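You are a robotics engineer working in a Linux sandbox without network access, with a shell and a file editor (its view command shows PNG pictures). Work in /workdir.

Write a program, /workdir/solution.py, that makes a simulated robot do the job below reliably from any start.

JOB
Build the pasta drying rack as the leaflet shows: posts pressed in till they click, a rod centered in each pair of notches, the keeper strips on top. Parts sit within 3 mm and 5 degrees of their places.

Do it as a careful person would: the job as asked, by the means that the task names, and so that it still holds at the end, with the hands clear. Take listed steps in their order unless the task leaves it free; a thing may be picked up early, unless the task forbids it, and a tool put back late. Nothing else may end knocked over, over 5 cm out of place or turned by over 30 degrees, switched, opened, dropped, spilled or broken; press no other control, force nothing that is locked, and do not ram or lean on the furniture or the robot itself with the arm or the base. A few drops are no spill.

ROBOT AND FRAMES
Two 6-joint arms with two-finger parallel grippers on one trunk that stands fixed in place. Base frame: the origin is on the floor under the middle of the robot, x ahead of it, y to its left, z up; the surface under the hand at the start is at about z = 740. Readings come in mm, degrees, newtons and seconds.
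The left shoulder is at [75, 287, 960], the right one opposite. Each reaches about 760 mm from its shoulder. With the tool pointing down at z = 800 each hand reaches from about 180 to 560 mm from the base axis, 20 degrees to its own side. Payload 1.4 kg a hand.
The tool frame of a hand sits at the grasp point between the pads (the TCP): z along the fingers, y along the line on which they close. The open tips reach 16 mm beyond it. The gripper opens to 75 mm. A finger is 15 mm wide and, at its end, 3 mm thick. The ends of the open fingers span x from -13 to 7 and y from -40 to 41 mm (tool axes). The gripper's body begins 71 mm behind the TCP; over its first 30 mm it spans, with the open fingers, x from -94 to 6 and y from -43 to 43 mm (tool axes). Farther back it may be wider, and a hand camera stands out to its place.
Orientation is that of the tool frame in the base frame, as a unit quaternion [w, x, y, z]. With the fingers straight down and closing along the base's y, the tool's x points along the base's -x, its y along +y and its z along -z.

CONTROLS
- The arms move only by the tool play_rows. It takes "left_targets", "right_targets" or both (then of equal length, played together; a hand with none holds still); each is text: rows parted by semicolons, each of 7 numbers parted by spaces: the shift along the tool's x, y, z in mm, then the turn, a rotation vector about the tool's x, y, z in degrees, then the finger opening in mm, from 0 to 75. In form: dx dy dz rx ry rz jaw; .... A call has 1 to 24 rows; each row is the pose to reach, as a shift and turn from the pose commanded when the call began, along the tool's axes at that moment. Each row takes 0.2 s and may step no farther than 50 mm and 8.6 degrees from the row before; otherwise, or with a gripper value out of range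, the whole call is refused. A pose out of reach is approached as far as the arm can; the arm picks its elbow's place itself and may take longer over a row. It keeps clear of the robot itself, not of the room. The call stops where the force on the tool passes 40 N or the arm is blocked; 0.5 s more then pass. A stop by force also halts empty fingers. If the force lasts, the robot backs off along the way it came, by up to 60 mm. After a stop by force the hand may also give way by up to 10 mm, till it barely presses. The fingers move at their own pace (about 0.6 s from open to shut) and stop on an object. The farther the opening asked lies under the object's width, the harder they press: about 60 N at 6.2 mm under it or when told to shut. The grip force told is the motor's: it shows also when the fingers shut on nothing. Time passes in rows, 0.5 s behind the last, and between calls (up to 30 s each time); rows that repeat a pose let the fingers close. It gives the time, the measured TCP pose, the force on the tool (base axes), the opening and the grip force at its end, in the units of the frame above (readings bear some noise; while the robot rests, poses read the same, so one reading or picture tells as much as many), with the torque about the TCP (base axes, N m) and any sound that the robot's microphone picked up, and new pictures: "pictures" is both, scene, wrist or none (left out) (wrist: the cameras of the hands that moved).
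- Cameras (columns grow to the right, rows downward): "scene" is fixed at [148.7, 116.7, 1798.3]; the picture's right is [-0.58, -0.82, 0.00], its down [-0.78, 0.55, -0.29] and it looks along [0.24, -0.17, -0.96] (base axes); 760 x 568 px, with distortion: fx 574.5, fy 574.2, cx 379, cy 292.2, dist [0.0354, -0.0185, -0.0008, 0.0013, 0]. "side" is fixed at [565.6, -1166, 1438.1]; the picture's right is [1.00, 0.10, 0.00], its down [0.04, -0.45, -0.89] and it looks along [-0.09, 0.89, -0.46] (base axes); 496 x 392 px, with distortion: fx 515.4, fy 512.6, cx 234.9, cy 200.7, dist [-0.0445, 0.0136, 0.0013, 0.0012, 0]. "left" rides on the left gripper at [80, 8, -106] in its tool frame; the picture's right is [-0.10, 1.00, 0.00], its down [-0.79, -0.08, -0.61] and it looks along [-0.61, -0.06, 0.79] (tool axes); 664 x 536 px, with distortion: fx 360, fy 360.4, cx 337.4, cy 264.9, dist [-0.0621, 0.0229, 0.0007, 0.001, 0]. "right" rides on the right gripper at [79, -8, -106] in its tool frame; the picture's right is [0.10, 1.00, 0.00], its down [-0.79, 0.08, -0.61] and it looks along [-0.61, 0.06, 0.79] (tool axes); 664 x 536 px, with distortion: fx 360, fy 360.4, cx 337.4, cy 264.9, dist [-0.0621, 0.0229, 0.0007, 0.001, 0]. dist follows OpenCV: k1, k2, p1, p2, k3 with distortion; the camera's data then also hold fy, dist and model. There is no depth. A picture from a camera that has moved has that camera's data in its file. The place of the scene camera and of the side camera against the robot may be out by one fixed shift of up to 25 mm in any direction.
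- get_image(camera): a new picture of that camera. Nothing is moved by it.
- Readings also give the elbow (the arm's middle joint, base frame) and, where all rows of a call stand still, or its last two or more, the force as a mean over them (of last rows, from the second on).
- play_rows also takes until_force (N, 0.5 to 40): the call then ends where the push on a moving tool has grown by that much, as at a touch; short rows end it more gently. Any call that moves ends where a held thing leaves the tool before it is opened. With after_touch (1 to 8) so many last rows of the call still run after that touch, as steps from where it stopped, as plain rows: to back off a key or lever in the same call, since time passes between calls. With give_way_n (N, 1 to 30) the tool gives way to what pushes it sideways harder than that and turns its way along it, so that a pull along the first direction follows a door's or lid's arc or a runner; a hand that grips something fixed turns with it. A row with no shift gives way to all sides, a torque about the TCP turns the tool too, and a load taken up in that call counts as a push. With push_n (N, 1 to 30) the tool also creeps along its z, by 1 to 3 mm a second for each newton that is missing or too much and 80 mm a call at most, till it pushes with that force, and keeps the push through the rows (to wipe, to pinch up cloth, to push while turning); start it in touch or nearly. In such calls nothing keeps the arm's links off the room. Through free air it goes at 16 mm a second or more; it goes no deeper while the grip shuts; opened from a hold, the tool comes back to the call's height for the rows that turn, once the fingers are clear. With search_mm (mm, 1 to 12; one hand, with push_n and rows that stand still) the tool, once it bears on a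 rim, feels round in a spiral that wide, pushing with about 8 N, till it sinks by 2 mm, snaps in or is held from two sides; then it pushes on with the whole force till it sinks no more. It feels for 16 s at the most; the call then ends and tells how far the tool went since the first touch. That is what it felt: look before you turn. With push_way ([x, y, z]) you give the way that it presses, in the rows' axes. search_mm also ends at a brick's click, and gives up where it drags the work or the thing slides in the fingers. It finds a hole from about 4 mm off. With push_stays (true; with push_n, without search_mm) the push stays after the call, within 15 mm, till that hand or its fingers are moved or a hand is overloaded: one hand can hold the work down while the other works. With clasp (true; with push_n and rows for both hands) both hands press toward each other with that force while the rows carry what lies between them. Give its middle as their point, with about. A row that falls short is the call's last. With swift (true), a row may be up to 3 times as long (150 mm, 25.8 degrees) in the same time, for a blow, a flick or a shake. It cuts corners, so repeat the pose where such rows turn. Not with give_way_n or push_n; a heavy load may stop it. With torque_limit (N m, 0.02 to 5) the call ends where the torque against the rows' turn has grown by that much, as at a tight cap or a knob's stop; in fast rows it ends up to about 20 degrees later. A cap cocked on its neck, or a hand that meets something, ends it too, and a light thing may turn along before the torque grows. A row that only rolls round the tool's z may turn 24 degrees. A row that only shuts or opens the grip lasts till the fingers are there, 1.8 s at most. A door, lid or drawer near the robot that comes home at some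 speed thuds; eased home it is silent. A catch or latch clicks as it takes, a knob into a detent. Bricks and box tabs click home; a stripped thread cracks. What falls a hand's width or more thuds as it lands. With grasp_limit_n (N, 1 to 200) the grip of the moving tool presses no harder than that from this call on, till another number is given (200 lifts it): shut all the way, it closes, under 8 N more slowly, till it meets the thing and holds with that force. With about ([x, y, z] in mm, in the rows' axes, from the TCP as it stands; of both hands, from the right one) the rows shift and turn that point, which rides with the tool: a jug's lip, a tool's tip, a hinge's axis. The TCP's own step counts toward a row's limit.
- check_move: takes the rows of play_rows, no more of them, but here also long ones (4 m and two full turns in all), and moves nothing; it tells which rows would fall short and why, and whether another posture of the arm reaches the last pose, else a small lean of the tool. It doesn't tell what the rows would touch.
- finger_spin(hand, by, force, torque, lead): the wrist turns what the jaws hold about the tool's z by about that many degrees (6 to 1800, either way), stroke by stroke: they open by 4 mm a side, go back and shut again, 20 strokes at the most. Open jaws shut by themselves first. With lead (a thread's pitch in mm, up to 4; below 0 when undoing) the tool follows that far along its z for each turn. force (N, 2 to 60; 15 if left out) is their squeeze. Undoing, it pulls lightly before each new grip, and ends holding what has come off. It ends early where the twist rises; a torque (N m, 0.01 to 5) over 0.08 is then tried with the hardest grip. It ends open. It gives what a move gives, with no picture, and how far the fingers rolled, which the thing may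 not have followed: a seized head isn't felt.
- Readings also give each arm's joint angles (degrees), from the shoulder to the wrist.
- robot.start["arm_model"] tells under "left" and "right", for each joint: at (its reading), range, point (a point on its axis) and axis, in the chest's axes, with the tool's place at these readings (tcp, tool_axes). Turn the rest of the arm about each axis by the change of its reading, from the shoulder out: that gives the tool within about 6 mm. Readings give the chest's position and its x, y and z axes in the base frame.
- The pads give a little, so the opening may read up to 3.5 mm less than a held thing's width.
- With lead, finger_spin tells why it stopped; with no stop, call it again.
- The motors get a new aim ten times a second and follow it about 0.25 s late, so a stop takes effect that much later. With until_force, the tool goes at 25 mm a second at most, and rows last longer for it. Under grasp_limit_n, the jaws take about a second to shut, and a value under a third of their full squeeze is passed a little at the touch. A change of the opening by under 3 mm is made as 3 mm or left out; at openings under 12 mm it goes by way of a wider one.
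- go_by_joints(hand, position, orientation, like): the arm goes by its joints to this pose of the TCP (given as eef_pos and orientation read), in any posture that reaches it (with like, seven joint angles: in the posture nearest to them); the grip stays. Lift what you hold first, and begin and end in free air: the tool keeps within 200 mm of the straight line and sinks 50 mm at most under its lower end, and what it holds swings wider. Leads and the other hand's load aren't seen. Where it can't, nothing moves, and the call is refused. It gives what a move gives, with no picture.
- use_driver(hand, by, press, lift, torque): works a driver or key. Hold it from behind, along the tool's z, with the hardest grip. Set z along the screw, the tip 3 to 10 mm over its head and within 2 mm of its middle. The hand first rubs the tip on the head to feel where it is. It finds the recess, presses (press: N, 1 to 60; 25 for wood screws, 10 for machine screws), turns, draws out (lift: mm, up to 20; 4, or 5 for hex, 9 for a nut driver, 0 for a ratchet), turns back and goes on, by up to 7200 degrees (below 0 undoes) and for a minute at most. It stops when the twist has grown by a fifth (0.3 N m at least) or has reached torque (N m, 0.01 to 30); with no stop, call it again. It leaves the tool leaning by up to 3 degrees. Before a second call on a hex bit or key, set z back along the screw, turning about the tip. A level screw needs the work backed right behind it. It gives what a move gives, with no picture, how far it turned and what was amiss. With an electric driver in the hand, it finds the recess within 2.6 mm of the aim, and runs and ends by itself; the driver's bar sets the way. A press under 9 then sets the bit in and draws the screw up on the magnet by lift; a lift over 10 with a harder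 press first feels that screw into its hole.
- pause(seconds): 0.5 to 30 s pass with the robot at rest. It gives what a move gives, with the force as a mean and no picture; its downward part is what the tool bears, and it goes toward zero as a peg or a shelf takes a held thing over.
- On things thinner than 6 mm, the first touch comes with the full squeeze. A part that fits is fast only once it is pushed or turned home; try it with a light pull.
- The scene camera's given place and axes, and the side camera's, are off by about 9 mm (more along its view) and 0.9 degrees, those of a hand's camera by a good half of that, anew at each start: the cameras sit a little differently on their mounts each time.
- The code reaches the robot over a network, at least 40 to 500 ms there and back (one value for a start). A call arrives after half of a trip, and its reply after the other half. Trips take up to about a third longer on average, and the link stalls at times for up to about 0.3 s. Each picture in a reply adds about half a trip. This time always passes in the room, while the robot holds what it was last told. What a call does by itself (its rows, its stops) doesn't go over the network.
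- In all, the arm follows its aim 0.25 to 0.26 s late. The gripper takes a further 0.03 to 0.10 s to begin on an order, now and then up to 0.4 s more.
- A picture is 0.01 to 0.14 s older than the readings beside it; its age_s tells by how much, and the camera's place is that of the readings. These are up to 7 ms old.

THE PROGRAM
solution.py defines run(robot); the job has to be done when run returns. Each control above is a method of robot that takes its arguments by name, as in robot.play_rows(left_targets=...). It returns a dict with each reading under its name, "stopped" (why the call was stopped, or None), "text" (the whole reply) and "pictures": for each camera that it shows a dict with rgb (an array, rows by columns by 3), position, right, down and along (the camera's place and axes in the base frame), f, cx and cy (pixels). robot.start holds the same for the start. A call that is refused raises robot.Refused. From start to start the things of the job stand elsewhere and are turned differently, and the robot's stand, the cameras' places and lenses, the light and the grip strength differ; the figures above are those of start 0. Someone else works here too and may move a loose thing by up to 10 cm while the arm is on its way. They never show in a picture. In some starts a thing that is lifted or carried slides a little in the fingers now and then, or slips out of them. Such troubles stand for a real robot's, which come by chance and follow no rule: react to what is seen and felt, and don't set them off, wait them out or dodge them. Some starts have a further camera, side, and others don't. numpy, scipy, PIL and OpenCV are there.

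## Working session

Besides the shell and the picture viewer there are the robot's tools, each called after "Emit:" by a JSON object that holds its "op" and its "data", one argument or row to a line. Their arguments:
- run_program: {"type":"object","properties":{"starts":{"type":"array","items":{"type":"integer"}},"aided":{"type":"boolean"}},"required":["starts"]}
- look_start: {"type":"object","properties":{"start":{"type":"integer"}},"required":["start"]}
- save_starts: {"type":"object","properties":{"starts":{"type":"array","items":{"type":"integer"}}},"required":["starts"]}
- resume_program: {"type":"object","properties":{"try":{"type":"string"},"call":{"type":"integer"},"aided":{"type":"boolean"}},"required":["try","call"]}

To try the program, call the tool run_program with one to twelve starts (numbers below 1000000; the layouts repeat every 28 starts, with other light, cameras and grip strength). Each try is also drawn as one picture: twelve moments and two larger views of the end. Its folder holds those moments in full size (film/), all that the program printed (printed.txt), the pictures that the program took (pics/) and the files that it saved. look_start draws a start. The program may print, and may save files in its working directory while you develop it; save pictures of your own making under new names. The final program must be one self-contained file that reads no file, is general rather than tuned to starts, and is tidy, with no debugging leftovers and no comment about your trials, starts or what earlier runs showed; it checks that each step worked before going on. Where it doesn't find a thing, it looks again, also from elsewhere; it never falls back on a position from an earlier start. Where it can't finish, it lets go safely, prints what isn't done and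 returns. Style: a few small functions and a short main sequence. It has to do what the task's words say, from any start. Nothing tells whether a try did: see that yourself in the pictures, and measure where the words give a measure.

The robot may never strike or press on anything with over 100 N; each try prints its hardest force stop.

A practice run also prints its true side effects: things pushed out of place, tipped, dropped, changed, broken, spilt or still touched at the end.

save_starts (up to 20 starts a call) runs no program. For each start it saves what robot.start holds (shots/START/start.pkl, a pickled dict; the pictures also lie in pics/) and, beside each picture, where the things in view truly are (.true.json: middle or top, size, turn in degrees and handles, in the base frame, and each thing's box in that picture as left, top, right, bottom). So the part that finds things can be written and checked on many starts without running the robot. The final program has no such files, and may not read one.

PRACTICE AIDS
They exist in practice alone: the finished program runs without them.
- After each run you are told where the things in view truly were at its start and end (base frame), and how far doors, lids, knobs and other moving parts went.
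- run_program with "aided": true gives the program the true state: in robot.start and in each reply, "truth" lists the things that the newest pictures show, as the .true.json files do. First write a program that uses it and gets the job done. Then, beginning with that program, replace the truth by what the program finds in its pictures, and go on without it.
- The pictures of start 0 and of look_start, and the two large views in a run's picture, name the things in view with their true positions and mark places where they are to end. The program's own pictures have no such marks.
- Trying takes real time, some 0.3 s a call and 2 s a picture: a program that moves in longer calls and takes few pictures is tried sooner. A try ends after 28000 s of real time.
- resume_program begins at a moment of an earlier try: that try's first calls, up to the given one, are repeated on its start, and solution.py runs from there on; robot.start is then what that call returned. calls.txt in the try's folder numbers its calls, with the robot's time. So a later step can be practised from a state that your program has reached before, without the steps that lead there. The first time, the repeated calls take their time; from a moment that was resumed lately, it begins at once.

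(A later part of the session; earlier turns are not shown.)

```bash
cd /workdir/src; cat d_views.py e_finding.py
```

```text
def warmth(colour):
    """Well above zero for wood, about zero for the robot and the paper, below it for the table."""
    return (colour[..., 0] - colour[..., 1:].mean(-1)) / (colour.mean(-1) + 12)


def balanced(rgb):
    """The picture without its colour cast, going by the table's teal."""
    image = rgb.astype(np.float32)
    table = image[(warmth(image) < -.22) & (image[..., 1] > .8 * image[..., 2])]
    colour = np.median(table, 0) if len(table) > 8000 else TEAL
    return image * np.clip(TEAL * colour[1] / colour, .85, 1.2).astype(np.float32)


def edge_candidates(image, pixels, normals, sorts, reach):
    """Places along each normal that look like the expected edge, and how much so."""
    steps, along = np.arange(-reach - 4, reach + 4.01, .5), normals[:, ::-1] * [1, -1]
    profile = 0
    for k in (-1, 0, 1):
        at = ((pixels + k * along)[:, None] + steps[:, None] * normals[:, None]).astype(np.float32)
        profile = profile + cv2.remap(image, at, None, cv2.INTER_LINEAR, borderMode=cv2.BORDER_REPLICATE) / 3

    def beside(values, k):
        return values[:, 8 + k:len(steps) - 8 + k]

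    change = norm(profile[:, 4:] + profile[:, 3:-1] - profile[:, 1:-3] - profile[:, :-4], axis=2) / 2
    far_in, inward, step, outward, far_out = [beside(np.pad(change, ((0, 0), (2, 2))), k) for k in range(-2, 3)]
    peak = (step > inward) & (step >= np.max([far_in, outward, far_out], 0))
    warm, light = warmth(profile), profile.mean(2)
    warm_in, warm_out, light_in, light_out = beside(warm, -4), beside(warm, 4), beside(light, -4), beside(light, 4)
    contrast = 2 * step / (light_in + light_out + 30)
    on_wood = ramp(contrast, .06, .2) * ramp(warm_out, .04, .14)
    on_other = ramp(warm_in - warm_out, .08, .3) * ramp(warm_out, .3, .1) * ramp(contrast, .04, .12)
    hole = ramp((light_in - light_out) / (light_in + 5), .1, .35)
    outline, crease, hole = ramp(warm_in, .04, .14) * [np.maximum(on_other, .5 * on_wood), .6 * on_wood, hole]
    grey = .5 * ramp(warm_in, -.15, -.08) * np.maximum(on_other, ramp((light_out - light_in) / (light_out + 5), .1, .35))
    like = peak * np.choose(sorts[:, None], [outline, crease, hole, np.maximum(outline, grey)])
    where = steps[8:-8] + .25 * peak * (inward - outward) / np.minimum(inward - 2 * step + outward, -1e-3)
    best = np.argsort(-like, 1)[:, :max(3, reach // 3)]
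    return np.take_along_axis(where, best, 1), np.take_along_axis(like, best, 1)


def nearest_edges(where, like, width):
    trust = like * np.exp(-where ** 2 / (2 * width ** 2))
    pick = np.arange(len(where)), trust.argmax(1)
    return where[pick], trust[pick]


def best_guess(A, done, where, like, weight):
    """The best of many corrections, each drawn by taking a few of the edge candidates at their word.

    A tells how far the edges move for unknowns of unit doubt; done is the correction made so far.
    """
    U, size, V = np.linalg.svd(A, full_matrices=False)
    n = max(1, int((np.abs(U * size).max(0) > .4).sum()))
    B, prior = U[:, :n] * size[:n], -V[:n] @ done
    guesses = [np.zeros((1, n)), prior[None]]
    for _ in range(max(25, 4 * where.shape[1])):
        drawn, doubt = np.tile(prior, (12, 1)), np.eye(n)
        for _ in range(min(n + 4, 20)):
            spread = ((B @ doubt) * B).sum(1)
            appeal = like.max(1) * weight * np.minimum(spread, 25) * (spread > .5)
            if appeal.sum() <= 0:
                break
            k = RANDOM.choice(len(appeal), p=appeal / appeal.sum())
            miss = where[k] - (drawn @ B[k])[:, None]
            odds = np.log(like[k] + 1e-9) - miss ** 2 / (2 * spread[k] + 1) + RANDOM.gumbel(size=miss.shape)
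            gain = doubt @ B[k] / (spread[k] + .3)
            drawn = drawn + np.outer(miss[np.arange(12), odds.argmax(1)] * (odds.max(1) > -5), gain)
            doubt = doubt - np.outer(gain, doubt @ B[k])
        guesses.append(drawn)

    def merit(guess):
        return (nearest_edges(where - (B @ guess)[:, None], like, 1.2)[1] * weight).sum() - ((guess - prior) ** 2).sum()

    def polished(guess):
        for width in (2, 1.5, 1, 1):
            miss, trust = nearest_edges(where - (B @ guess)[:, None], like, width)
            weighted = B.T * trust * weight
            guess = np.linalg.solve(np.eye(n) + weighted @ B, prior + weighted @ (miss + B @ guess))
        return guess

    return V[:n].T @ max(map(polished, sorted(np.vstack(guesses), key=merit)[-8:]), key=merit)


def in_sight(points, eye, balls, parts):
    """Which points are not behind the robot's plate, these balls or these parts."""
    def past_the_balls(rays):
        abreast = unit(rays) @ middles.T
        along = np.clip(abreast, 0, norm(rays, axis=1)[:, None])
        return ((middles ** 2).sum(1) - 2 * along * abreast + along ** 2 > (balls[:, 3] + 5) ** 2).all(1)

    middles = balls[:, :3] - eye
    seen = np.concatenate([past_the_balls(rays) for rays in np.array_split(points - eye, len(points) // 500 + 1)])
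    seen &= ~PLATE.hides(points - 3 * X, eye - 3 * X)
    for part in parts:
        back = inv(part.pose())
        seen[seen] = ~part.shape.hides(apply(back, points[seen]), apply(back, eye))
    return seen


class View:
    """One picture, taken with the robot standing as it does now."""

    def __init__(self, world, name, picture):
        self.world, self.picture, self.camera = world, picture, world.cameras[name]
        self.image = balanced(picture['rgb'])
        self.open = np.pad(np.ones(np.subtract(self.image.shape[:2], 10), np.uint8), 5)
        if name in world.arms:
            self.mask_hand(world.arms[name])
        self.balls = np.concatenate([arm.all_balls() for arm in world.arms.values() if arm.name != name])

    def mask_hand(self, arm):
        doubt = np.sqrt(np.diag(self.world.estimate.covariance)[arm.camera.index[:3]].max())
        finger = FINGER_CORNERS + Y * arm.width / 2
        body = list(itertools.product((-94, 6), (-50, 50), (-71, -100)))
        for corners in (finger, finger * [1, -1, 1], body):
            hull = cv2.convexHull(project(self.picture, arm.camera.local, corners).astype(np.int32))
            cv2.polylines(cv2.fillPoly(self.open, [hull], 0), [hull], True, 0, int(8 + 12 * doubt))

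    def shows(self, points, parts=()):
        """Which points are in the picture and not behind the robot or these parts."""
        camera = self.camera.pose()
        column, row = np.clip(project(self.picture, camera, points), 0, np.subtract(self.open.shape[::-1], 1)).astype(int).T
        seen = self.open[row, column] > 0
        seen[seen] = in_sight(points[seen], camera[:3, 3], self.balls, parts)
        return seen

    def changes(self):
        """Where things look other than in each of the earlier pictures from above (1), soft shadows aside."""
        least = np.inf
        for rgb in self.world.overviews:
            change = cv2.GaussianBlur(np.log((self.picture['rgb'] + 10.) / (rgb + 10.)), (0, 0), .8)
            shade = cv2.medianBlur(np.clip(128 + 64 * change.mean(2), 0, 255).astype(np.uint8), 41) / 64 - 2
            least = np.minimum(least, norm(change - shade[..., None], axis=2))
        return ramp(least, .05, .13).astype(np.float32)

    def edges(self, parts):
        """The parts' visible edge points: pixel, outward normal, sort, owner, weight and slopes by the unknowns."""
        camera, found = self.camera.pose(), []
        for k, part in enumerate(parts):
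            T = part.pose()
            at, tangent, out, sort = part.shape.seen_from(apply(inv(T), camera[:3, 3]))
            found.append((apply(T, at), tangent @ T[:3, :3].T, out @ T[:3, :3].T, sort, np.full(len(at), k)))
        found = [np.concatenate(column) for column in zip(*found)]
        seen = self.shows(found[0], [part for part in self.world.parts if part.known or part in parts])
        at, tangent, out, sort, owner = [column[seen] for column in found]
        pixels = project(self.picture, camera, at)
        G = np.stack([project(self.picture, camera, at + .1 * axis) - pixels for axis in (X, Y, Z)], 2) * 10
        along = np.einsum('nij,nj->ni', G, tangent)
        normals = unit(along)[:, ::-1] * [1, -1]
        normals *= np.where(np.einsum('ni,nij,nj->n', normals, G, out) < 0, -1, 1)[:, None]
        ways = np.einsum('ni,nij->nj', normals, G)
        J = self.camera.slopes(at, -ways)
        for k, part in enumerate(parts):
            J[owner == k] += part.slopes(at[owner == k], ways[owner == k])
        return pixels, normals, sort, owner, np.minimum(1, norm(along, axis=1) * .75), J

    def agreement(self, part):
        """Grows with each of the part's edge points that shows where it should, and shrinks with each that does not."""
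        pixels, normals, sorts, _, weight, _ = self.edges([part])
        if not len(pixels):
            return 0
        miss, trust = nearest_edges(*edge_candidates(self.image, pixels, normals, sorts, 2), 1)
        return (weight * (sorts != CREASE)) @ (((trust > .12) & (np.abs(miss) < 1.5)) - .3)

    def fit(self, parts, least=.45, farthest=70):
        """Correct the estimate by this picture, unless too few edges are found.

        Returns for each part how many of its edge points should show and how many do, and whether that was enough.
        """
        estimate = self.world.estimate
        S = np.linalg.cholesky(estimate.covariance + 1e-9 * np.eye(len(estimate.covariance)))
        done = np.zeros(len(S))
        for turn in range(4):
            pixels, normals, sorts, owner, weight, J = self.edges(parts)
            if len(pixels) < 10:
                estimate.correct(-S @ done)
                return np.zeros((len(parts), 2)), False
            A = J @ S
            spread = np.percentile(norm(A, axis=1), 98)
            reach = int(np.clip(3 * spread, 4, min(farthest, (70, 25, 4, 4)[turn])))
            where, like = edge_candidates(self.image, pixels, normals, sorts, reach)
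            change = best_guess(A, done, where, like, weight) if turn < 2 and spread > 1 else 0 * done
            worth = weight / np.maximum(1, np.bincount(owner, weight) / 100)[owner]
            for width in (1.5, 1, .8):
                miss, trust = nearest_edges(where - (A @ change)[:, None], like, width)
                weighted = A.T * trust * worth
                H = np.eye(len(done)) + weighted @ A
                change = np.linalg.solve(H, weighted @ (miss + A @ change) - done)
            done += change
            estimate.correct(S @ change)
        hit = (trust > .12) & (np.abs(miss) < 1.3)
        due = weight * (sorts != CREASE)
        tally = np.stack([np.bincount(owner, w, len(parts)) for w in (due, due * hit)], 1)
        self.last = pixels, hit, done  # DEV
        if tally[:, 1].sum() < least * max(tally[:, 0].sum(), 25):
            estimate.correct(-S @ done)
            return tally, False
        estimate.covariance = S @ np.linalg.solve(H, S.T)
        return tally, True


# ---------------------------------------------------------------- finding things

CELL, CELLS = 3, 520        # the chart: a picture redrawn as if seen from above
CHART = np.stack(np.meshgrid(*[(np.arange(CELLS) - CELLS // 2) * CELL + middle for middle in (500, 50)]), -1)
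SIZE = {'base': (360, 170), 'holder': (270, 70), 'post': (BARREL, 22), 'rail': (360, 22), 'rod': (220, 12), 'strip': (360, 22)}
# The height of a lying part's origin as it comes, and from there to its outline.
RESTS = {'base': (0, 20), 'holder': (0, 20), 'post': (11, 0), 'rail': (11, 4), 'strip': (6, 3), 'rod': (CRADLE, 0)}


def colours(view, points, image=None):
    pixels = project(view.picture, view.camera.pose(), points.reshape(-1, 3)).reshape(-1, points.shape[-2], 2)
    image = view.image if image is None else image[..., None]
    return cv2.remap(image * view.open[..., None], pixels.astype(np.float32), None, cv2.INTER_LINEAR)


def wood_chart(view, height, fresh):
    """Whether each cell at this height shows wood that is not accounted for (1), the table (-1), or neither.

    With fresh, what counts is whether it has newly come there.
    """
    points, eye = np.dstack([CHART, np.full((CELLS, CELLS), height)]), view.camera.pose()[:3, 3]
    warm = warmth(colours(view, points))
    wood = ramp(warm, .03, .13) - ramp(-warm, .1, .25)
    if fresh:
        wood = np.minimum(2 * colours(view, points, view.changes()) - 1, 2 * wood + 1)
    behind = eye + (points[wood > 0] - eye) * (eye[2] - TABLE) / (eye[2] - height)
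    wood[wood > 0] *= view.shows(behind, [] if fresh else view.world.known())
    return wood.astype(np.float32)


def bars(view, length, width, height, fresh=False):
    """The poses at this height where the picture looks most like a wooden bar of this size."""
    wood, peaks = wood_chart(view, height, fresh), []

    def mean(image, size, *middles):
        blurred = cv2.blur(image, tuple(int(s / CELL / 2) * 2 + 1 for s in size))
        return sum(np.roll(blurred, (-round(v / CELL), -round(u / CELL)), (0, 1)) for u, v in middles)

    for angle in range(0, 180, 2):
        turn = cv2.getRotationMatrix2D((CELLS // 2, CELLS // 2), angle, 1)
        image = cv2.warpAffine(wood, turn, (CELLS, CELLS))
        merit = (mean(image, (length - 6, width - 6), (0, 0))
                 - .3 * mean(image, (length - 20, 9), (0, width / 2 + 10), (0, -width / 2 - 10))
                 + .1 * mean(image, (15, width - 6), (length / 2 - 9, 0), (-length / 2 + 9, 0))
                 - .2 * mean(image, (15, width - 6), (length / 2 + 9, 0), (-length / 2 - 9, 0)))
        for row, column in np.argwhere((merit > (.9 if fresh else 1.2)) & (merit == cv2.dilate(merit, np.ones((9, 41))))):
            peaks.append((merit[row, column], *CHART[0, 0] + cv2.invertAffineTransform(turn) @ [column, row, 1] * CELL, angle))
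    found = []
    for merit, x, y, angle in sorted(peaks, reverse=True):
        if all((np.abs(apply(inv(T), (x, y, height))[:2]) > (length / 2, width)).any() for T in found):
            found.append(pose((x, y, height), angle * Z))
            print('   peak', round(merit, 2), found[-1][:3, 3], angle)  # DEV
    return found[:4]


def could_be(view, kind, T):
    """Posts are told from longer bars by their ends, rods from their cradle by being pale, rails from strips by their notches."""
    along = np.arange(-4.5 * PITCH, 4.5 * PITCH, 2)
    colour = colours(view, np.array([apply(T, np.c_[along, 0 * along + y, 0 * along]) for y in range(-12, 13, 4)]))
    warm, light = warmth(colour) > .05, np.log(colour.mean(2) + 5)
    if kind == 'post':
        ends = np.array([apply(T, np.c_[way * np.arange(145, 175, 3), np.zeros((10, 2))]) for way in (1, -1)])
        return all(((warmth(colours(view, end[None])[0]) > 0) & view.shows(end - 12 * Z, view.world.known())).mean() < .6 for end in ends)
    if kind == 'rod':
        pale = np.average(light[3] - light[::6].min(0), weights=warm[3] * (np.abs(along) < 100) + 1e-6)
        print('   pale', pale)  # DEV
        return pale > .6 or warm[::6].mean() > .6
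    wave = (light - cv2.blur(light, (PITCH // 2, 1))) * warm
    notched = np.abs(wave @ np.exp(2j * np.pi * along / PITCH)).mean() > .04 * warm.sum(1).max()
    return kind != ('strip' if notched else 'rail')


def settled(view, kind, T):
    """Where a bar that is seen at T comes to lie: the lowest pose along the line of sight, on top of all that is known."""
    (length, width), eye = SIZE[kind], view.camera.pose()[:3, 3]
    belly = np.c_[np.linspace(-length / 2, length / 2, 60), np.zeros(60), np.full(60, -11 if kind in ('post', 'rail') else -6)]
    moves = np.outer(np.arange(70, -35, -1), (eye - T[:3, 3]) / (eye - T[:3, 3])[2])
    poses = np.array([[shifted(*move) @ T @ turned(0, pitch, 0) for move in moves] for pitch in sorted(range(-16, 17), key=abs)])
    depths = np.logical_and.accumulate(gaps(apply(poses, belly), view.world.solids()).min(2) > 0, 1).sum(1)
    return poses[depths.argmax(), depths.max()] if 0 < depths.max() < len(moves) else None


def lying(view, part):
    """Poses of the middle of a part that lies somewhere, with their doubt. One that has gone astray may lie on anything."""
    world, kind, (middle, above) = view.world, part.kind, RESTS[part.kind]
    if part.pose()[2, 3] == 0 or kind in ('base', 'holder'):
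        found = bars(view, *SIZE[kind], TABLE + middle + above)
        yield from ((shifted(0, 0, -above) @ T, [40, 40, .3, .1, .1, 5]) for T in found if could_be(view, kind, T))
        return
    eye, twins = view.camera.pose()[:3, 3], [twin for twin in world.of_kind(kind) if twin.known]
    for height, fresh in [(20, True), (RAIL_LEVEL + 28, True)] * (view.camera.parent is None) + [(20, False)]:
        for T in bars(view, *SIZE[kind], TABLE + height, fresh):
            behind = 1.5 * apply(T, np.outer(np.arange(-90, 91, 5), X)) - .5 * eye
            if in_sight(behind, eye, NO_BALLS, twins).mean() > .4 and (fresh or could_be(view, kind, T)):
                yield from ((T, [40, 40, 3, 2, 1.5, 5]) for T in [settled(view, kind, T)] if T is not None)


def guesses(view, part):
    """Groups of poses that the part may have, with their doubt and parent, the likeliest first."""
    world, last = view.world, part.pose()
    unmoved = [([last], [3, 3, 3, 0, 1, 1] if part.kind in ('post', 'rod') else [3, 3, .5, .3, .2, 1], part.parent)] * int(last[2, 3] > 0)
    if unmoved and (part.parent or part.kind == 'base'):
        yield unmoved.pop()
    if part.kind == 'post':
        sockets = [(world.holder, shifted(x, 0, HOLDER) @ UP) for x in (-105, -35, 35, 105)]
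        for parent, socket in sockets + [(world.base, seat) for seat in SEATS['post']]:
            T = parent.pose() @ socket
            if parent.known and not any(p.known and norm(offset(T, p.pose())[:3]) < 20 for p in world.of_kind('post')):
                yield [T], [.3 if parent is world.holder else 2, .5, .5, 0, .7, .7], parent
    for T, doubt in lying(view, part):
        T = T @ turned(0, 0, 180 * (T[:3, 0] @ last[:3, 0] < 0))
        yield [T @ turned(0, 0, way) @ shifted(-BARREL / 2, 0, 0) for way in (0, 180)] if part.kind == 'post' else [T], doubt, None
    yield from unmoved


def realign(part, views):
    """Slide a bar along its length to where most of it shows, which its long edges leave open; tells whether it moved."""
    home, merits = part.local, {}
    for shift in (*range(-36, 37, 4), *range(44, 101, 8), *range(-100, -43, 8)):
        part.local = home @ shifted(shift, 0, 0)
        merits[shift] = sum(view.agreement(part) for view in views) - (shift != 0) * (6 + abs(shift) / 12)
    shift = max(merits, key=merits.get)
    part.local = home @ shifted(shift, 0, 0)
    part.blur([4 * (shift != 0), 0, 0, 0, 0, 0])
    realign.last = merits  # DEV
    return shift != 0


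def find(view, part):
    last, enough = (part.pose(), 0, part.parent), .5 if part.kind == 'holder' else .65     # posts hide some of the holder

    def fit(T, least):
        part.put(T, doubt, parent)
        reach = 5 * view.picture['f'] / norm(T[:3, 3] - view.camera.pose()[:3, 3])
        due, seen = view.fit([part], least, int(reach) + 3)[0][0]
        print('   fit', part.kind, round(due), round(seen / max(due, 1), 2))  # DEV
        return seen / max(due, 25)

    for poses, doubt, parent in guesses(view, part):
        part.known = fit(max(poses, key=lambda T: fit(T, 2)) if poses[1:] else poses[0], enough) >= enough
        if part.known:
            return True
        part.put(*last)
    return False


def find_fixtures(view):
    """Note the table's edges, what lies beyond them, and the leaflet."""
    world, points = view.world, np.dstack([CHART, np.full((CELLS, CELLS), TABLE)])
    colour = colours(view, points)

    def largest(mask, grain):
        _, labels, stats, _ = cv2.connectedComponentsWithStats(cv2.morphologyEx(mask.astype(np.uint8), cv2.MORPH_OPEN, np.ones((grain, grain))))
        return (labels > 0) & (labels == 1 + np.argmax(np.r_[stats[1:, cv2.CC_STAT_AREA], 0]))

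    table = largest(warmth(colour) < -.2, 3)
    if table.sum() < 5000:
        raise Trouble('the table is not in sight')
    table = (warmth(colour) < -.2) & (colour.mean(2) < 1.4 * np.median(colour[table].mean(1)))
    table = cv2.morphologyEx(table.astype(np.uint8), cv2.MORPH_OPEN, np.ones((5, 5))) > 0
    (front, right), (back, left) = world.table = np.percentile(CHART[table], (.1, 99.9), axis=0)
    world.fixtures.update(back=(np.eye(4), (back, -1500, 0), (1500, 1500, 2000)),
                          left=(np.eye(4), (front, left, 0), (1500, 1500, 2000)),
                          right=(np.eye(4), (front, -1500, 0), (1500, right, TABLE + 150)))
    paper = (np.abs(warmth(colour)) < .15) & (colour.mean(2) > 1.2 * np.median(colour[table].mean(1)))
    paper &= ((CHART > world.table[0] + (200, 50)) & (CHART < world.table[1] - (15, 50))).all(2)
    paper[paper] = view.shows(points[paper])
    paper = largest(cv2.morphologyEx(paper.astype(np.uint8), cv2.MORPH_CLOSE, np.ones((3, 3))), 2)
    if paper.sum() > 1500:
        hull = cv2.approxPolyDP(cv2.convexHull(CHART[paper].astype(np.float32)), 8, True)[:, 0]
        a, b = max(zip(hull, np.roll(hull, -1, 0)), key=lambda side: side[0][1] - side[1][1])
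        foot = pose((*(a + b) / 2, TABLE), np.degrees(np.arctan2(b[0] - a[0], a[1] - b[1])) * Z)
        world.fixtures['leaflet'] = foot @ turned(0, 25, 0), (0, -norm(a - b) / 2 - 10, 0), (150, norm(a - b) / 2 + 10, 330)


def cradle(world):
    """The rods that lie in their cradle, and its pose; x runs along the rods."""
    rods = [rod for rod in world.of_kind('rod') if rod.known and not rod.parent and abs(rod.pose()[2, 3] - TABLE - CRADLE) < 4]
    if not rods:
        return rods, None
    along = rods[0].pose()[:3, 0]
    return rods, pose(np.mean([rod.pose()[:3, 3] for rod in rods], 0), np.degrees(np.arctan2(along[1], along[0])) * Z)
```

```bash
cd /workdir/src; cat f_motion.py g_grasps.py
```

```text
# ---------------------------------------------------------------- the robot in its surroundings

STIFFNESS = np.array([80, 80, 80, 10, 10, 10]) * 1000 * np.pi / 180     # N mm per degree
WEIGHT = {'post': .5, 'rail': .8, 'rod': .15, 'strip': .55}
EMPTY = 5                                                               # jaws shut further than this hold nothing
STRIDE = np.array([1.6, 1.6, 1.4, 1, .8, .6])                           # how much a joint's turn counts in a way's length
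BODY = [(np.eye(4), *np.split(PLATE.solids[0], (3, 6))), (np.eye(4), (-80, -40, 840), (20, 40, 1800), False),
        *[(pose((60, y, 0), (0, -90, 0)), (840, -48, -48), (990, 48, 48), True) for y in (-300, 300)]]


def gaps(points, solids):
    """Distance of each point from the nearest solid."""
    gap = np.full(points.shape[:-1], np.inf)
    for T, low, high, round_ in solids:
        d = np.abs((points - T[:3, 3]) @ T[:3, :3] - np.add(low, high) / 2)
        if round_:
            d[..., 1], d[..., 2] = np.hypot(d[..., 1], d[..., 2]), 0
        gap = np.minimum(gap, (np.maximum(d - np.subtract(high, low) / 2, 0) ** 2).sum(-1))
    return np.sqrt(gap)


class World:
    """The robot, what is known of the things around it, and the plain moves."""

    def __init__(self, robot):
        self.robot, self.estimate, self.clicks = robot, Estimate(), 0
        self.arms = {name: Arm(self.estimate, name, robot.start) for name in ('left', 'right')}
        self.cameras = {name: arm.camera for name, arm in self.arms.items()}
        self.cameras['scene'] = Frame(self.estimate, camera_pose(robot.start['pictures']['scene']), [15, 15, 15, .7, .7, .7])
        shapes = [base_shape(), holder_shape(), *[post_shape()] * 4, *[rail_shape(), strip_shape()] * 2, *[rod_shape()] * 9]
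        self.parts = [Part(self.estimate, shape) for shape in shapes]
        self.base, self.holder = self.parts[:2]
        self.overviews = []     # pictures from above with everything in its place: the first, and the last few
        self.table = None       # its front right and back left corners
        self.fixtures = {'table': (np.eye(4), (-500, -1500, 0), (1500, 1500, TABLE))}
        for arm in self.arms.values():
            self.anchor(arm)

    def other(self, arm):
        return self.arms['right' if arm.name == 'left' else 'left']

    def of_kind(self, kind):
        return [part for part in self.parts if part.kind == kind]

    def known(self):
        return [part for part in self.parts if part.known]

    def view(self, name):
        return View(self, name, self.robot.get_image(camera=name)['pictures'][name])

    def solids(self, skip=()):
        """Pose, low and high corner and roundness of all that may be hit."""
        solids = [(*box, False) for name, box in self.fixtures.items() if name not in skip]
        for part in self.parts:
            if part.known and part not in skip:
                own = part.shape.solids
                own = own if part.kind == 'post' else [np.r_[own[:, :3].min(0), own[:, 3:].max(0)]]
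                solids += [(part.pose(), solid[:3], solid[3:6], solid[6]) for solid in own]
        return solids

    def clearance(self, arm, postures, solids=None, opening=None, cargo=True, partner=None, spare=0):
        """How far the arm, and what it holds, stays from everything in these postures.

        partner gives balls to keep clear of in place of the other arm as it stands.
        """
        postures = np.atleast_2d(postures)
        middles, radii = arm.bulk(postures, opening, cargo)
        as_read, sizes = arm.balls(postures - arm.errors[:6], opening, arm.root)
        clear = np.minimum(gaps(middles, self.solids([arm.held]) if solids is None else solids) - spare, gaps(middles, BODY))
        clear = np.minimum((clear - radii)[:, 1:].min(1), (gaps(as_read, BODY) - sizes)[:, 1:].min(1) - 14)
        clear = np.minimum(clear, link_poses(postures * [0, 1, 1, 1, 1, 1])[4, :, 0, 3] - 50)    # the wrist stays ahead of the shoulder
        others = self.other(arm).all_balls() if partner is None else partner
        for k, balls in enumerate(middles):
            own = cdist(balls[FIRST_OF_HAND + 2:], balls[:FIRST_OF_WRIST]) - radii[FIRST_OF_HAND + 2:, None] - radii[:FIRST_OF_WRIST]
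            other = cdist(balls, others[:, :3]) - radii[:, None] - others[:, 3]
            clear[k] = min(clear[k], own.min() - 10, other.min(initial=np.inf) - 25)
        return clear

    def route(self, arm, goal, spare, tries):
        """Postures by which the arm gets to the goal without touching anything, or None."""
        ends, solids = np.array([arm.joints, goal]), self.solids([arm.held])
        at_ends = self.clearance(arm, ends, solids, spare=spare) - 2

        def free(a, b):
            way = np.linspace(a, b, int(norm((b - a) * STRIDE) / 3) + 2)
            need = np.minimum(18, (at_ends + (.6 + spare / 25) * cdist(way * STRIDE, ends * STRIDE)).min(1))
            return all((self.clearance(arm, way[k::4], solids, spare=spare) >= need[k::4]).all() for k in range(min(4, len(way))))

        def nearest(tree, posture):
            return min(tree, key=lambda way: norm((way[-1] - posture) * STRIDE))

        def shortened(way):
            last = next(k for k in range(len(way) - 1, 0, -1) if k == 1 or free(way[0], way[k]))
            return [way[0]] + (way[last:] if last == len(way) - 1 else shortened(way[last:]))

        if free(*ends):
            return list(ends)
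        trees = [[end] for end in ends[:, None].tolist()]
        for k in range(tries):
            lure = ends[0] + RANDOM.uniform() * (goal - ends[0]) + RANDOM.normal(0, RANDOM.uniform(10, 60), 6)
            lure = ends[k % 2] - [0, 40, 0, -10, 0, 0] if k < 4 else lure       # first try going over the top
            way = nearest(trees[k % 2], lure)
            step = way[-1] + unit((lure - way[-1]) * STRIDE) / STRIDE * RANDOM.uniform(8, 35)
            step = np.clip(step, JOINT_LOW + 4, JOINT_HIGH - 4)
            if free(np.array(way[-1]), step):
                trees[k % 2].append(way + [step])
                back = nearest(trees[1 - k % 2], step)
                if free(step, np.array(back[-1])):
                    way = list(np.array(way + [step] + back[::-1]))
                    return shortened(way[::-1] if k % 2 else way)

    def paced(self, arm, a, b):
        """Postures from a to b, a row each. The wrist trails, so the less room there is, the slower."""
        shares = np.linspace(0, 1, int(norm((b - a) * STRIDE) / 3) + 2)
        way = a + np.outer(shares, b - a)
        middles, radii = arm.bulk(way[1:])
        speed = np.clip((gaps(middles, self.solids([arm.held])) - radii).min(1) / 80, .25, .9)
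        rows = np.r_[0, np.cumsum(row_counts(link_poses(way)[6]) / speed + 1e-6)]
        return a + np.outer(np.interp(eased(rows[-1]), rows / rows[-1], shares), b - a)

    def take(self, reply):
        self.clicks += reply['text'].count('snap')
        for arm in self.arms.values():
            arm.read(reply)

    def anchor(self, arm):
        """Tell the arm to be where it is, so that the pose it is commanded to is known."""
        T = arm.root @ link_poses(arm.q)[6]
        reply = self.robot.go_by_joints(hand=arm.name, position=T[:3, 3].tolist(),
                                        orientation=np.roll(Rotation.from_matrix(T[:3, :3]).as_quat(), 1).tolist())
        arm.command = T
        self.take(reply)

    def send(self, commands, **options):
        """Play commanded poses, the same number for each arm."""
        while len(next(iter(commands.values()))):
            rows = {arm.name + '_targets': ';'.join(' '.join(f'{v:.3f}' for v in (*offset(arm.command, T), arm.opening))
                                                    for T in poses[:24]) for arm, poses in commands.items()}
            reply = self.robot.play_rows(**rows, **options)
            for arm, poses in commands.items():
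                arm.command = poses[:24][-1]
            self.take(reply)
            if reply['stopped'] or 'out of reach' in reply['text']:
                for arm in commands:
                    self.anchor(arm)
                raise Trouble(f'a move ended early: {reply["stopped"] or "out of reach"}')
            if any(arm.held and arm.width < EMPTY for arm in commands):
                raise Trouble('a part has slipped out')
            commands = {arm: poses[24:] for arm, poses in commands.items()}

    def follow(self, ways, forces=0, **options):
        """Lead arms through true postures, a row each, bearing down with these forces.

        The commands lead by what friction and load take.
        """
        commands = {}
        for arm, postures in ways.items():
            last, way, poses = arm.joints, np.zeros(6), [arm.command]
            for joints, force in zip(postures, np.broadcast_to(forces, len(postures))):
                moves = np.abs(joints - last) > .06
                way, last = np.where(moves, np.sign(joints - last), way), np.where(moves, joints, last)
                q = arm.order(joints, way) + arm.yielding(joints, force)
                if arm.held:
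                    q -= arm.yielding(joints, WEIGHT[arm.held.kind], arm.held.local[:3, 3])
                poses.append(arm.root @ link_poses(np.clip(q, JOINT_LOW, JOINT_HIGH))[6])
            commands[arm] = poses
        steps = np.max([row_counts(poses) for poses in commands.values()], 0)
        self.send({arm: [T for A, B, step in zip(poses, poses[1:], steps) for T in between(A, B, int(step) + 1)]
                   for arm, poses in commands.items()}, **options)

    def travel(self, arm, goal, may_ask=True):
        """Go to a posture through free air; the other arm may be asked to make way."""
        if not leeway(goal) > 0:
            raise Trouble(f'out of the {arm.name} arm\'s reach')
        self.unhook(arm)
        way = self.route(arm, goal, 22, 150) or self.route(arm, goal, 0, 1200)
        if way is None and may_ask:
            self.travel(self.other(arm), self.other(arm).rest, False)
            way = self.route(arm, goal, 0, 1200) or self.route(arm, goal, -9, 2400)
        if way is None:
            raise Trouble(f'no free way for the {arm.name} arm')
        arm.bias = np.zeros(6)
        self.follow({arm: np.vstack([self.paced(arm, a, b) for a, b in zip(way, way[1:])] + [goal])})

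    def unhook(self, arm):
        """Lift what the arm holds till it is clear of whatever it rests in."""
        for _ in range(4 if arm.held else 0):
            balls = arm.held.shape.balls()
            if (gaps(apply(arm.held.pose(), balls[:, :3]), self.solids([arm.held])) - balls[:, 3]).min() < 12:
                self.glide(arm, shifted(0, 0, 18) @ arm.pose())

    def glide(self, arm, goal, speed=60):
        """Go straight toward a pose of the tool, as far as the arm reaches."""
        A, d = arm.pose(), offset(arm.pose(), goal)
        shares = eased(5 * max(norm(d[:3]), 4 * norm(d[3:])) / speed)
        postures = np.r_[[arm.joints], arm.posture(np.array([A @ pose(d[:3] * f, d[3:] * f) for f in shares]))]
        postures = postures[np.minimum.accumulate(leeway(postures)) > min(0, leeway(arm.joints)) - 2]
        self.follow({arm: np.r_[postures[1:], postures[-1:]]})

    def aim(self, arm, goal, points=((0, 0, 16),)):
        """Glide through free air, and learn from what is missed.

        Each joint that moves adds its own scatter, so those that steer sideways rest if these points of the tool allow it.
        """
        before, target = arm.joints, arm.posture(goal)
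        plain = arm.shoulder.local @ link_poses(np.where([1, 0, 0, 0, 1, 1], before, target))[6]
        if norm(apply(plain, points) - apply(goal, points), axis=1).max() < .8 and norm(offset(plain, goal)[3:]) < .8:
            goal, target = plain, arm.posture(plain)
        self.glide(arm, goal)
        miss = np.clip(np.nan_to_num(target - arm.joints), -.8, .8)
        arm.bias = np.where(np.abs(target - before) > .1, (arm.bias + miss) / 2, arm.bias / 2)

    def jaws(self, arm, opening, **options):
        arm.opening = opening
        self.send({arm: [arm.command]}, **options)


def row_counts(poses):
    """How many rows each step from pose to pose takes at the least."""
    return np.array([np.max(norm(offset(A, B).reshape(2, 3), axis=1) / [49, 8.4]) for A, B in zip(poses, poses[1:])])


def eased(rows):
    """Shares of a way that takes so many rows at full speed, begun and ended gently."""
    steps = np.r_[.4, np.ones(int(rows)), .5, .2] if rows > 1 else np.r_[.7, .3]
    return np.cumsum(steps) / steps.sum()


# ---------------------------------------------------------------- choosing grasps

JAWS = {'post': (22, 40), 'rail': (22, 36), 'tooth': (19, 28), 'rod': (12, 23), 'strip': (22, 36)}
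STATIONS = {'post': (175, 155), 'rail': range(-80, 81, 32), 'rod': range(-36, 37, 12), 'strip': range(-75, 76, 25)}
BACK_OFF = {'post': 75, 'rail': 45, 'rod': 45, 'strip': 45}  # the hand comes and goes this far along its fingers
LIFT = 45
NO_BALLS = np.zeros((0, 4))


def jaws_for(kind, hold):
    """The width of what this hold closes on, and how wide the jaws open for it."""
    return JAWS['tooth' if kind == 'rail' and abs(hold[0, 1]) > .7 else kind]


def spins(kind):
    """Turns about a part's long axis that the jaws can make up for."""
    return np.array([turned(angle, 0, 0) for angle in (range(0, 360, 10) if kind in ('post', 'rod') else range(-21, 22, 7))])


def alike(kind, poses):
    """All the poses in which a part fills these places."""
    turns = spins(kind) if kind in ('post', 'rod') else np.eye(4)[None]
    turns = turns if kind == 'post' else np.r_[turns, turned(0, 0, 180) @ turns]
    return (np.reshape(poses, (-1, 1, 4, 4)) @ turns).reshape(-1, 4, 4)


def holds(part, stations):
    """Poses of the tool in a part's axes, and what speaks against each."""
    T, body = part.pose(), part.shape.balls()
    standing, tools, costs = T[2, 0] > .7, [], []
    for station, tilt, flip in itertools.product(stations, range(-85, 51, 5), (0, 180)):
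        if standing:
            depth, cost = 0, abs(stations[0] - station) / 40 + ((90 + tilt) / 35) ** 2
        else:
            sin, cos = np.abs(np.sin(np.radians(tilt))), np.cos(np.radians(tilt))
            in_cradle = part.kind == 'rod' and T[2, 3] > TABLE + 12 and abs(T[2, 3] - TABLE - DECK - 6) > 4
            depth = 7 if in_cradle else 16 + (8 * sin + 2.8 - part.shape.solids[:, 5].max()) / cos
            cost = ((station - np.mean(stations)) / 45) ** 2 + (tilt / 35) ** 2
        tool = pose(station * X, (0, 180 - tilt, 0)) @ pose(-depth * Z, flip * Z)
        room = cdist(apply(tool, HAND_BALLS[:, :3]), body[:, :3]) - HAND_BALLS[:, 3:] - body[:, 3]
        if room.min() > 3 and depth < 20:
            tools.append(tool)
            costs.append(cost)
    for station, tilt, flip in itertools.product(range(-80, 81, 32), range(-30, 31, 10), (-90, 90)) if part.kind == 'rail' else ():
        tools.append(pose((station, 0, 1.5 + abs(tilt) / 9), (180 + tilt, 0, 0)) @ pose(-16 * Z, flip * Z))     # by a tooth
        costs.append(12 + (station / 45) ** 2 + (tilt / 20) ** 2)
    return np.array(tools), np.array(costs) + RANDOM.uniform(1, 2, len(costs)) * part.setbacks


def raised(poses, rise):
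    """Poses lifted by so much, and out from under the robot's plate if they are near it."""
    poses = poses.copy()
    poses[..., :3, 3] += rise * Z + np.clip(220 - poses[..., :1, 3], 0, .6 * rise) * X
    return poses


def stages(arm, tools, back, rise):
    """Postures at these poses of the tool, backed off from them by half and in full, and raised."""
    return arm.posture(np.array([tools, tools @ shifted(0, 0, -back / 2), tools @ shifted(0, 0, -back), raised(tools, rise)]))


def strain(postures):
    """Grows toward the joints' limits, and is infinite at them."""
    room = np.nan_to_num(np.minimum(postures - JOINT_LOW, JOINT_HIGH - postures), nan=0)
    return np.where(room.min(-1) > 6, 10 * np.exp(-np.maximum(room, 0) / 9).sum(-1), np.inf)


def leaning(kind, poses):
    """What speaks against a grasp that comes at a lying part from the side."""
    return (8 if kind in ('post', 'rod') else 100) * np.maximum(0, 1 - poses[:, 2, 2] - np.abs(poses[:, 2, 0]))


Plan = namedtuple('Plan', 'cost arm part hold spin goal postures')


def plan_move(world, arm, part, goals, hover, tools, tool_costs, turns):
    """The best way for this arm to bring the part to one of the goals, or None."""
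    back = BACK_OFF[part.kind]
    postures = [stages(arm, part.pose() @ turns @ tools[:, None], back, LIFT), stages(arm, goals @ tools[:, None], back, hover)]
    costs = [strain(postures[0]).max(0) + leaning(part.kind, part.pose() @ turns), strain(postures[1]).max(0) + leaning(part.kind, goals)]
    if arm.held is part:
        postures[0][:], costs[0][:] = arm.joints, 0
    checked, solids = set(), world.solids([part])
    for _ in range(1500):
        total = tool_costs + costs[0].min(1) + costs[1].min(1)
        h = total.argmin()
        if np.isinf(total[h]):
            break
        choice = [(end, h, costs[end][h].argmin()) for end in (0, 1)]
        for end, _, k in [c for c in choice[arm.held is part:] if c not in checked]:
            checked.add((end, h, k))
            room = world.clearance(arm, postures[end][:, h, k], solids, jaws_for(part.kind, tools[h])[1], False, NO_BALLS)
            if (room < [1.5, 3, 6, 6]).any():
                costs[end][h, k] = np.inf
                break
        else:
            return Plan(total[h], arm, part, tools[h], turns[choice[0][2]], goals[choice[1][2]],
                        np.concatenate([postures[end][:, h, k] for end, _, k in choice]))


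def plan_grip(world, arm, post, stations, goal, pressing=False):
    """The best way for this arm to take hold of a post that stands in the base, and go with it to the goal."""
    tools, costs = holds(post, stations)
    tools, costs = (spins('post')[:, None] @ tools).reshape(-1, 4, 4), np.tile(costs, len(spins('post')))
    if pressing:
        costs = costs + np.nan_to_num(400 / utmost(arm.posture(post.pose() @ tools)))
    return plan_move(world, arm, post, goal[None], 0, tools, costs, np.eye(4)[None])


def utmost(postures):
    """The hardest push downward before a joint trails its command so far that the arm counts as blocked."""
    return 8.6 / np.abs(Arm.yielding(postures, 1)).max(-1)


def best_plan(world, parts, goals, hover):
    """The best way to bring one of the parts to one of the goals, or None."""
    plans = []
    for part, arm in itertools.product(parts, world.arms.values()):
        if arm.held is part:
            plans.append(plan_move(world, arm, part, goals, hover, inv(part.local)[None], np.zeros(1), np.eye(4)[None]))
        elif world.other(arm).held is not part:
            plans.append(plan_move(world, arm, part, goals, hover, *holds(part, STATIONS[part.kind]), spins(part.kind)))
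    return min(filter(None, plans), key=lambda plan: plan.cost, default=None)
```

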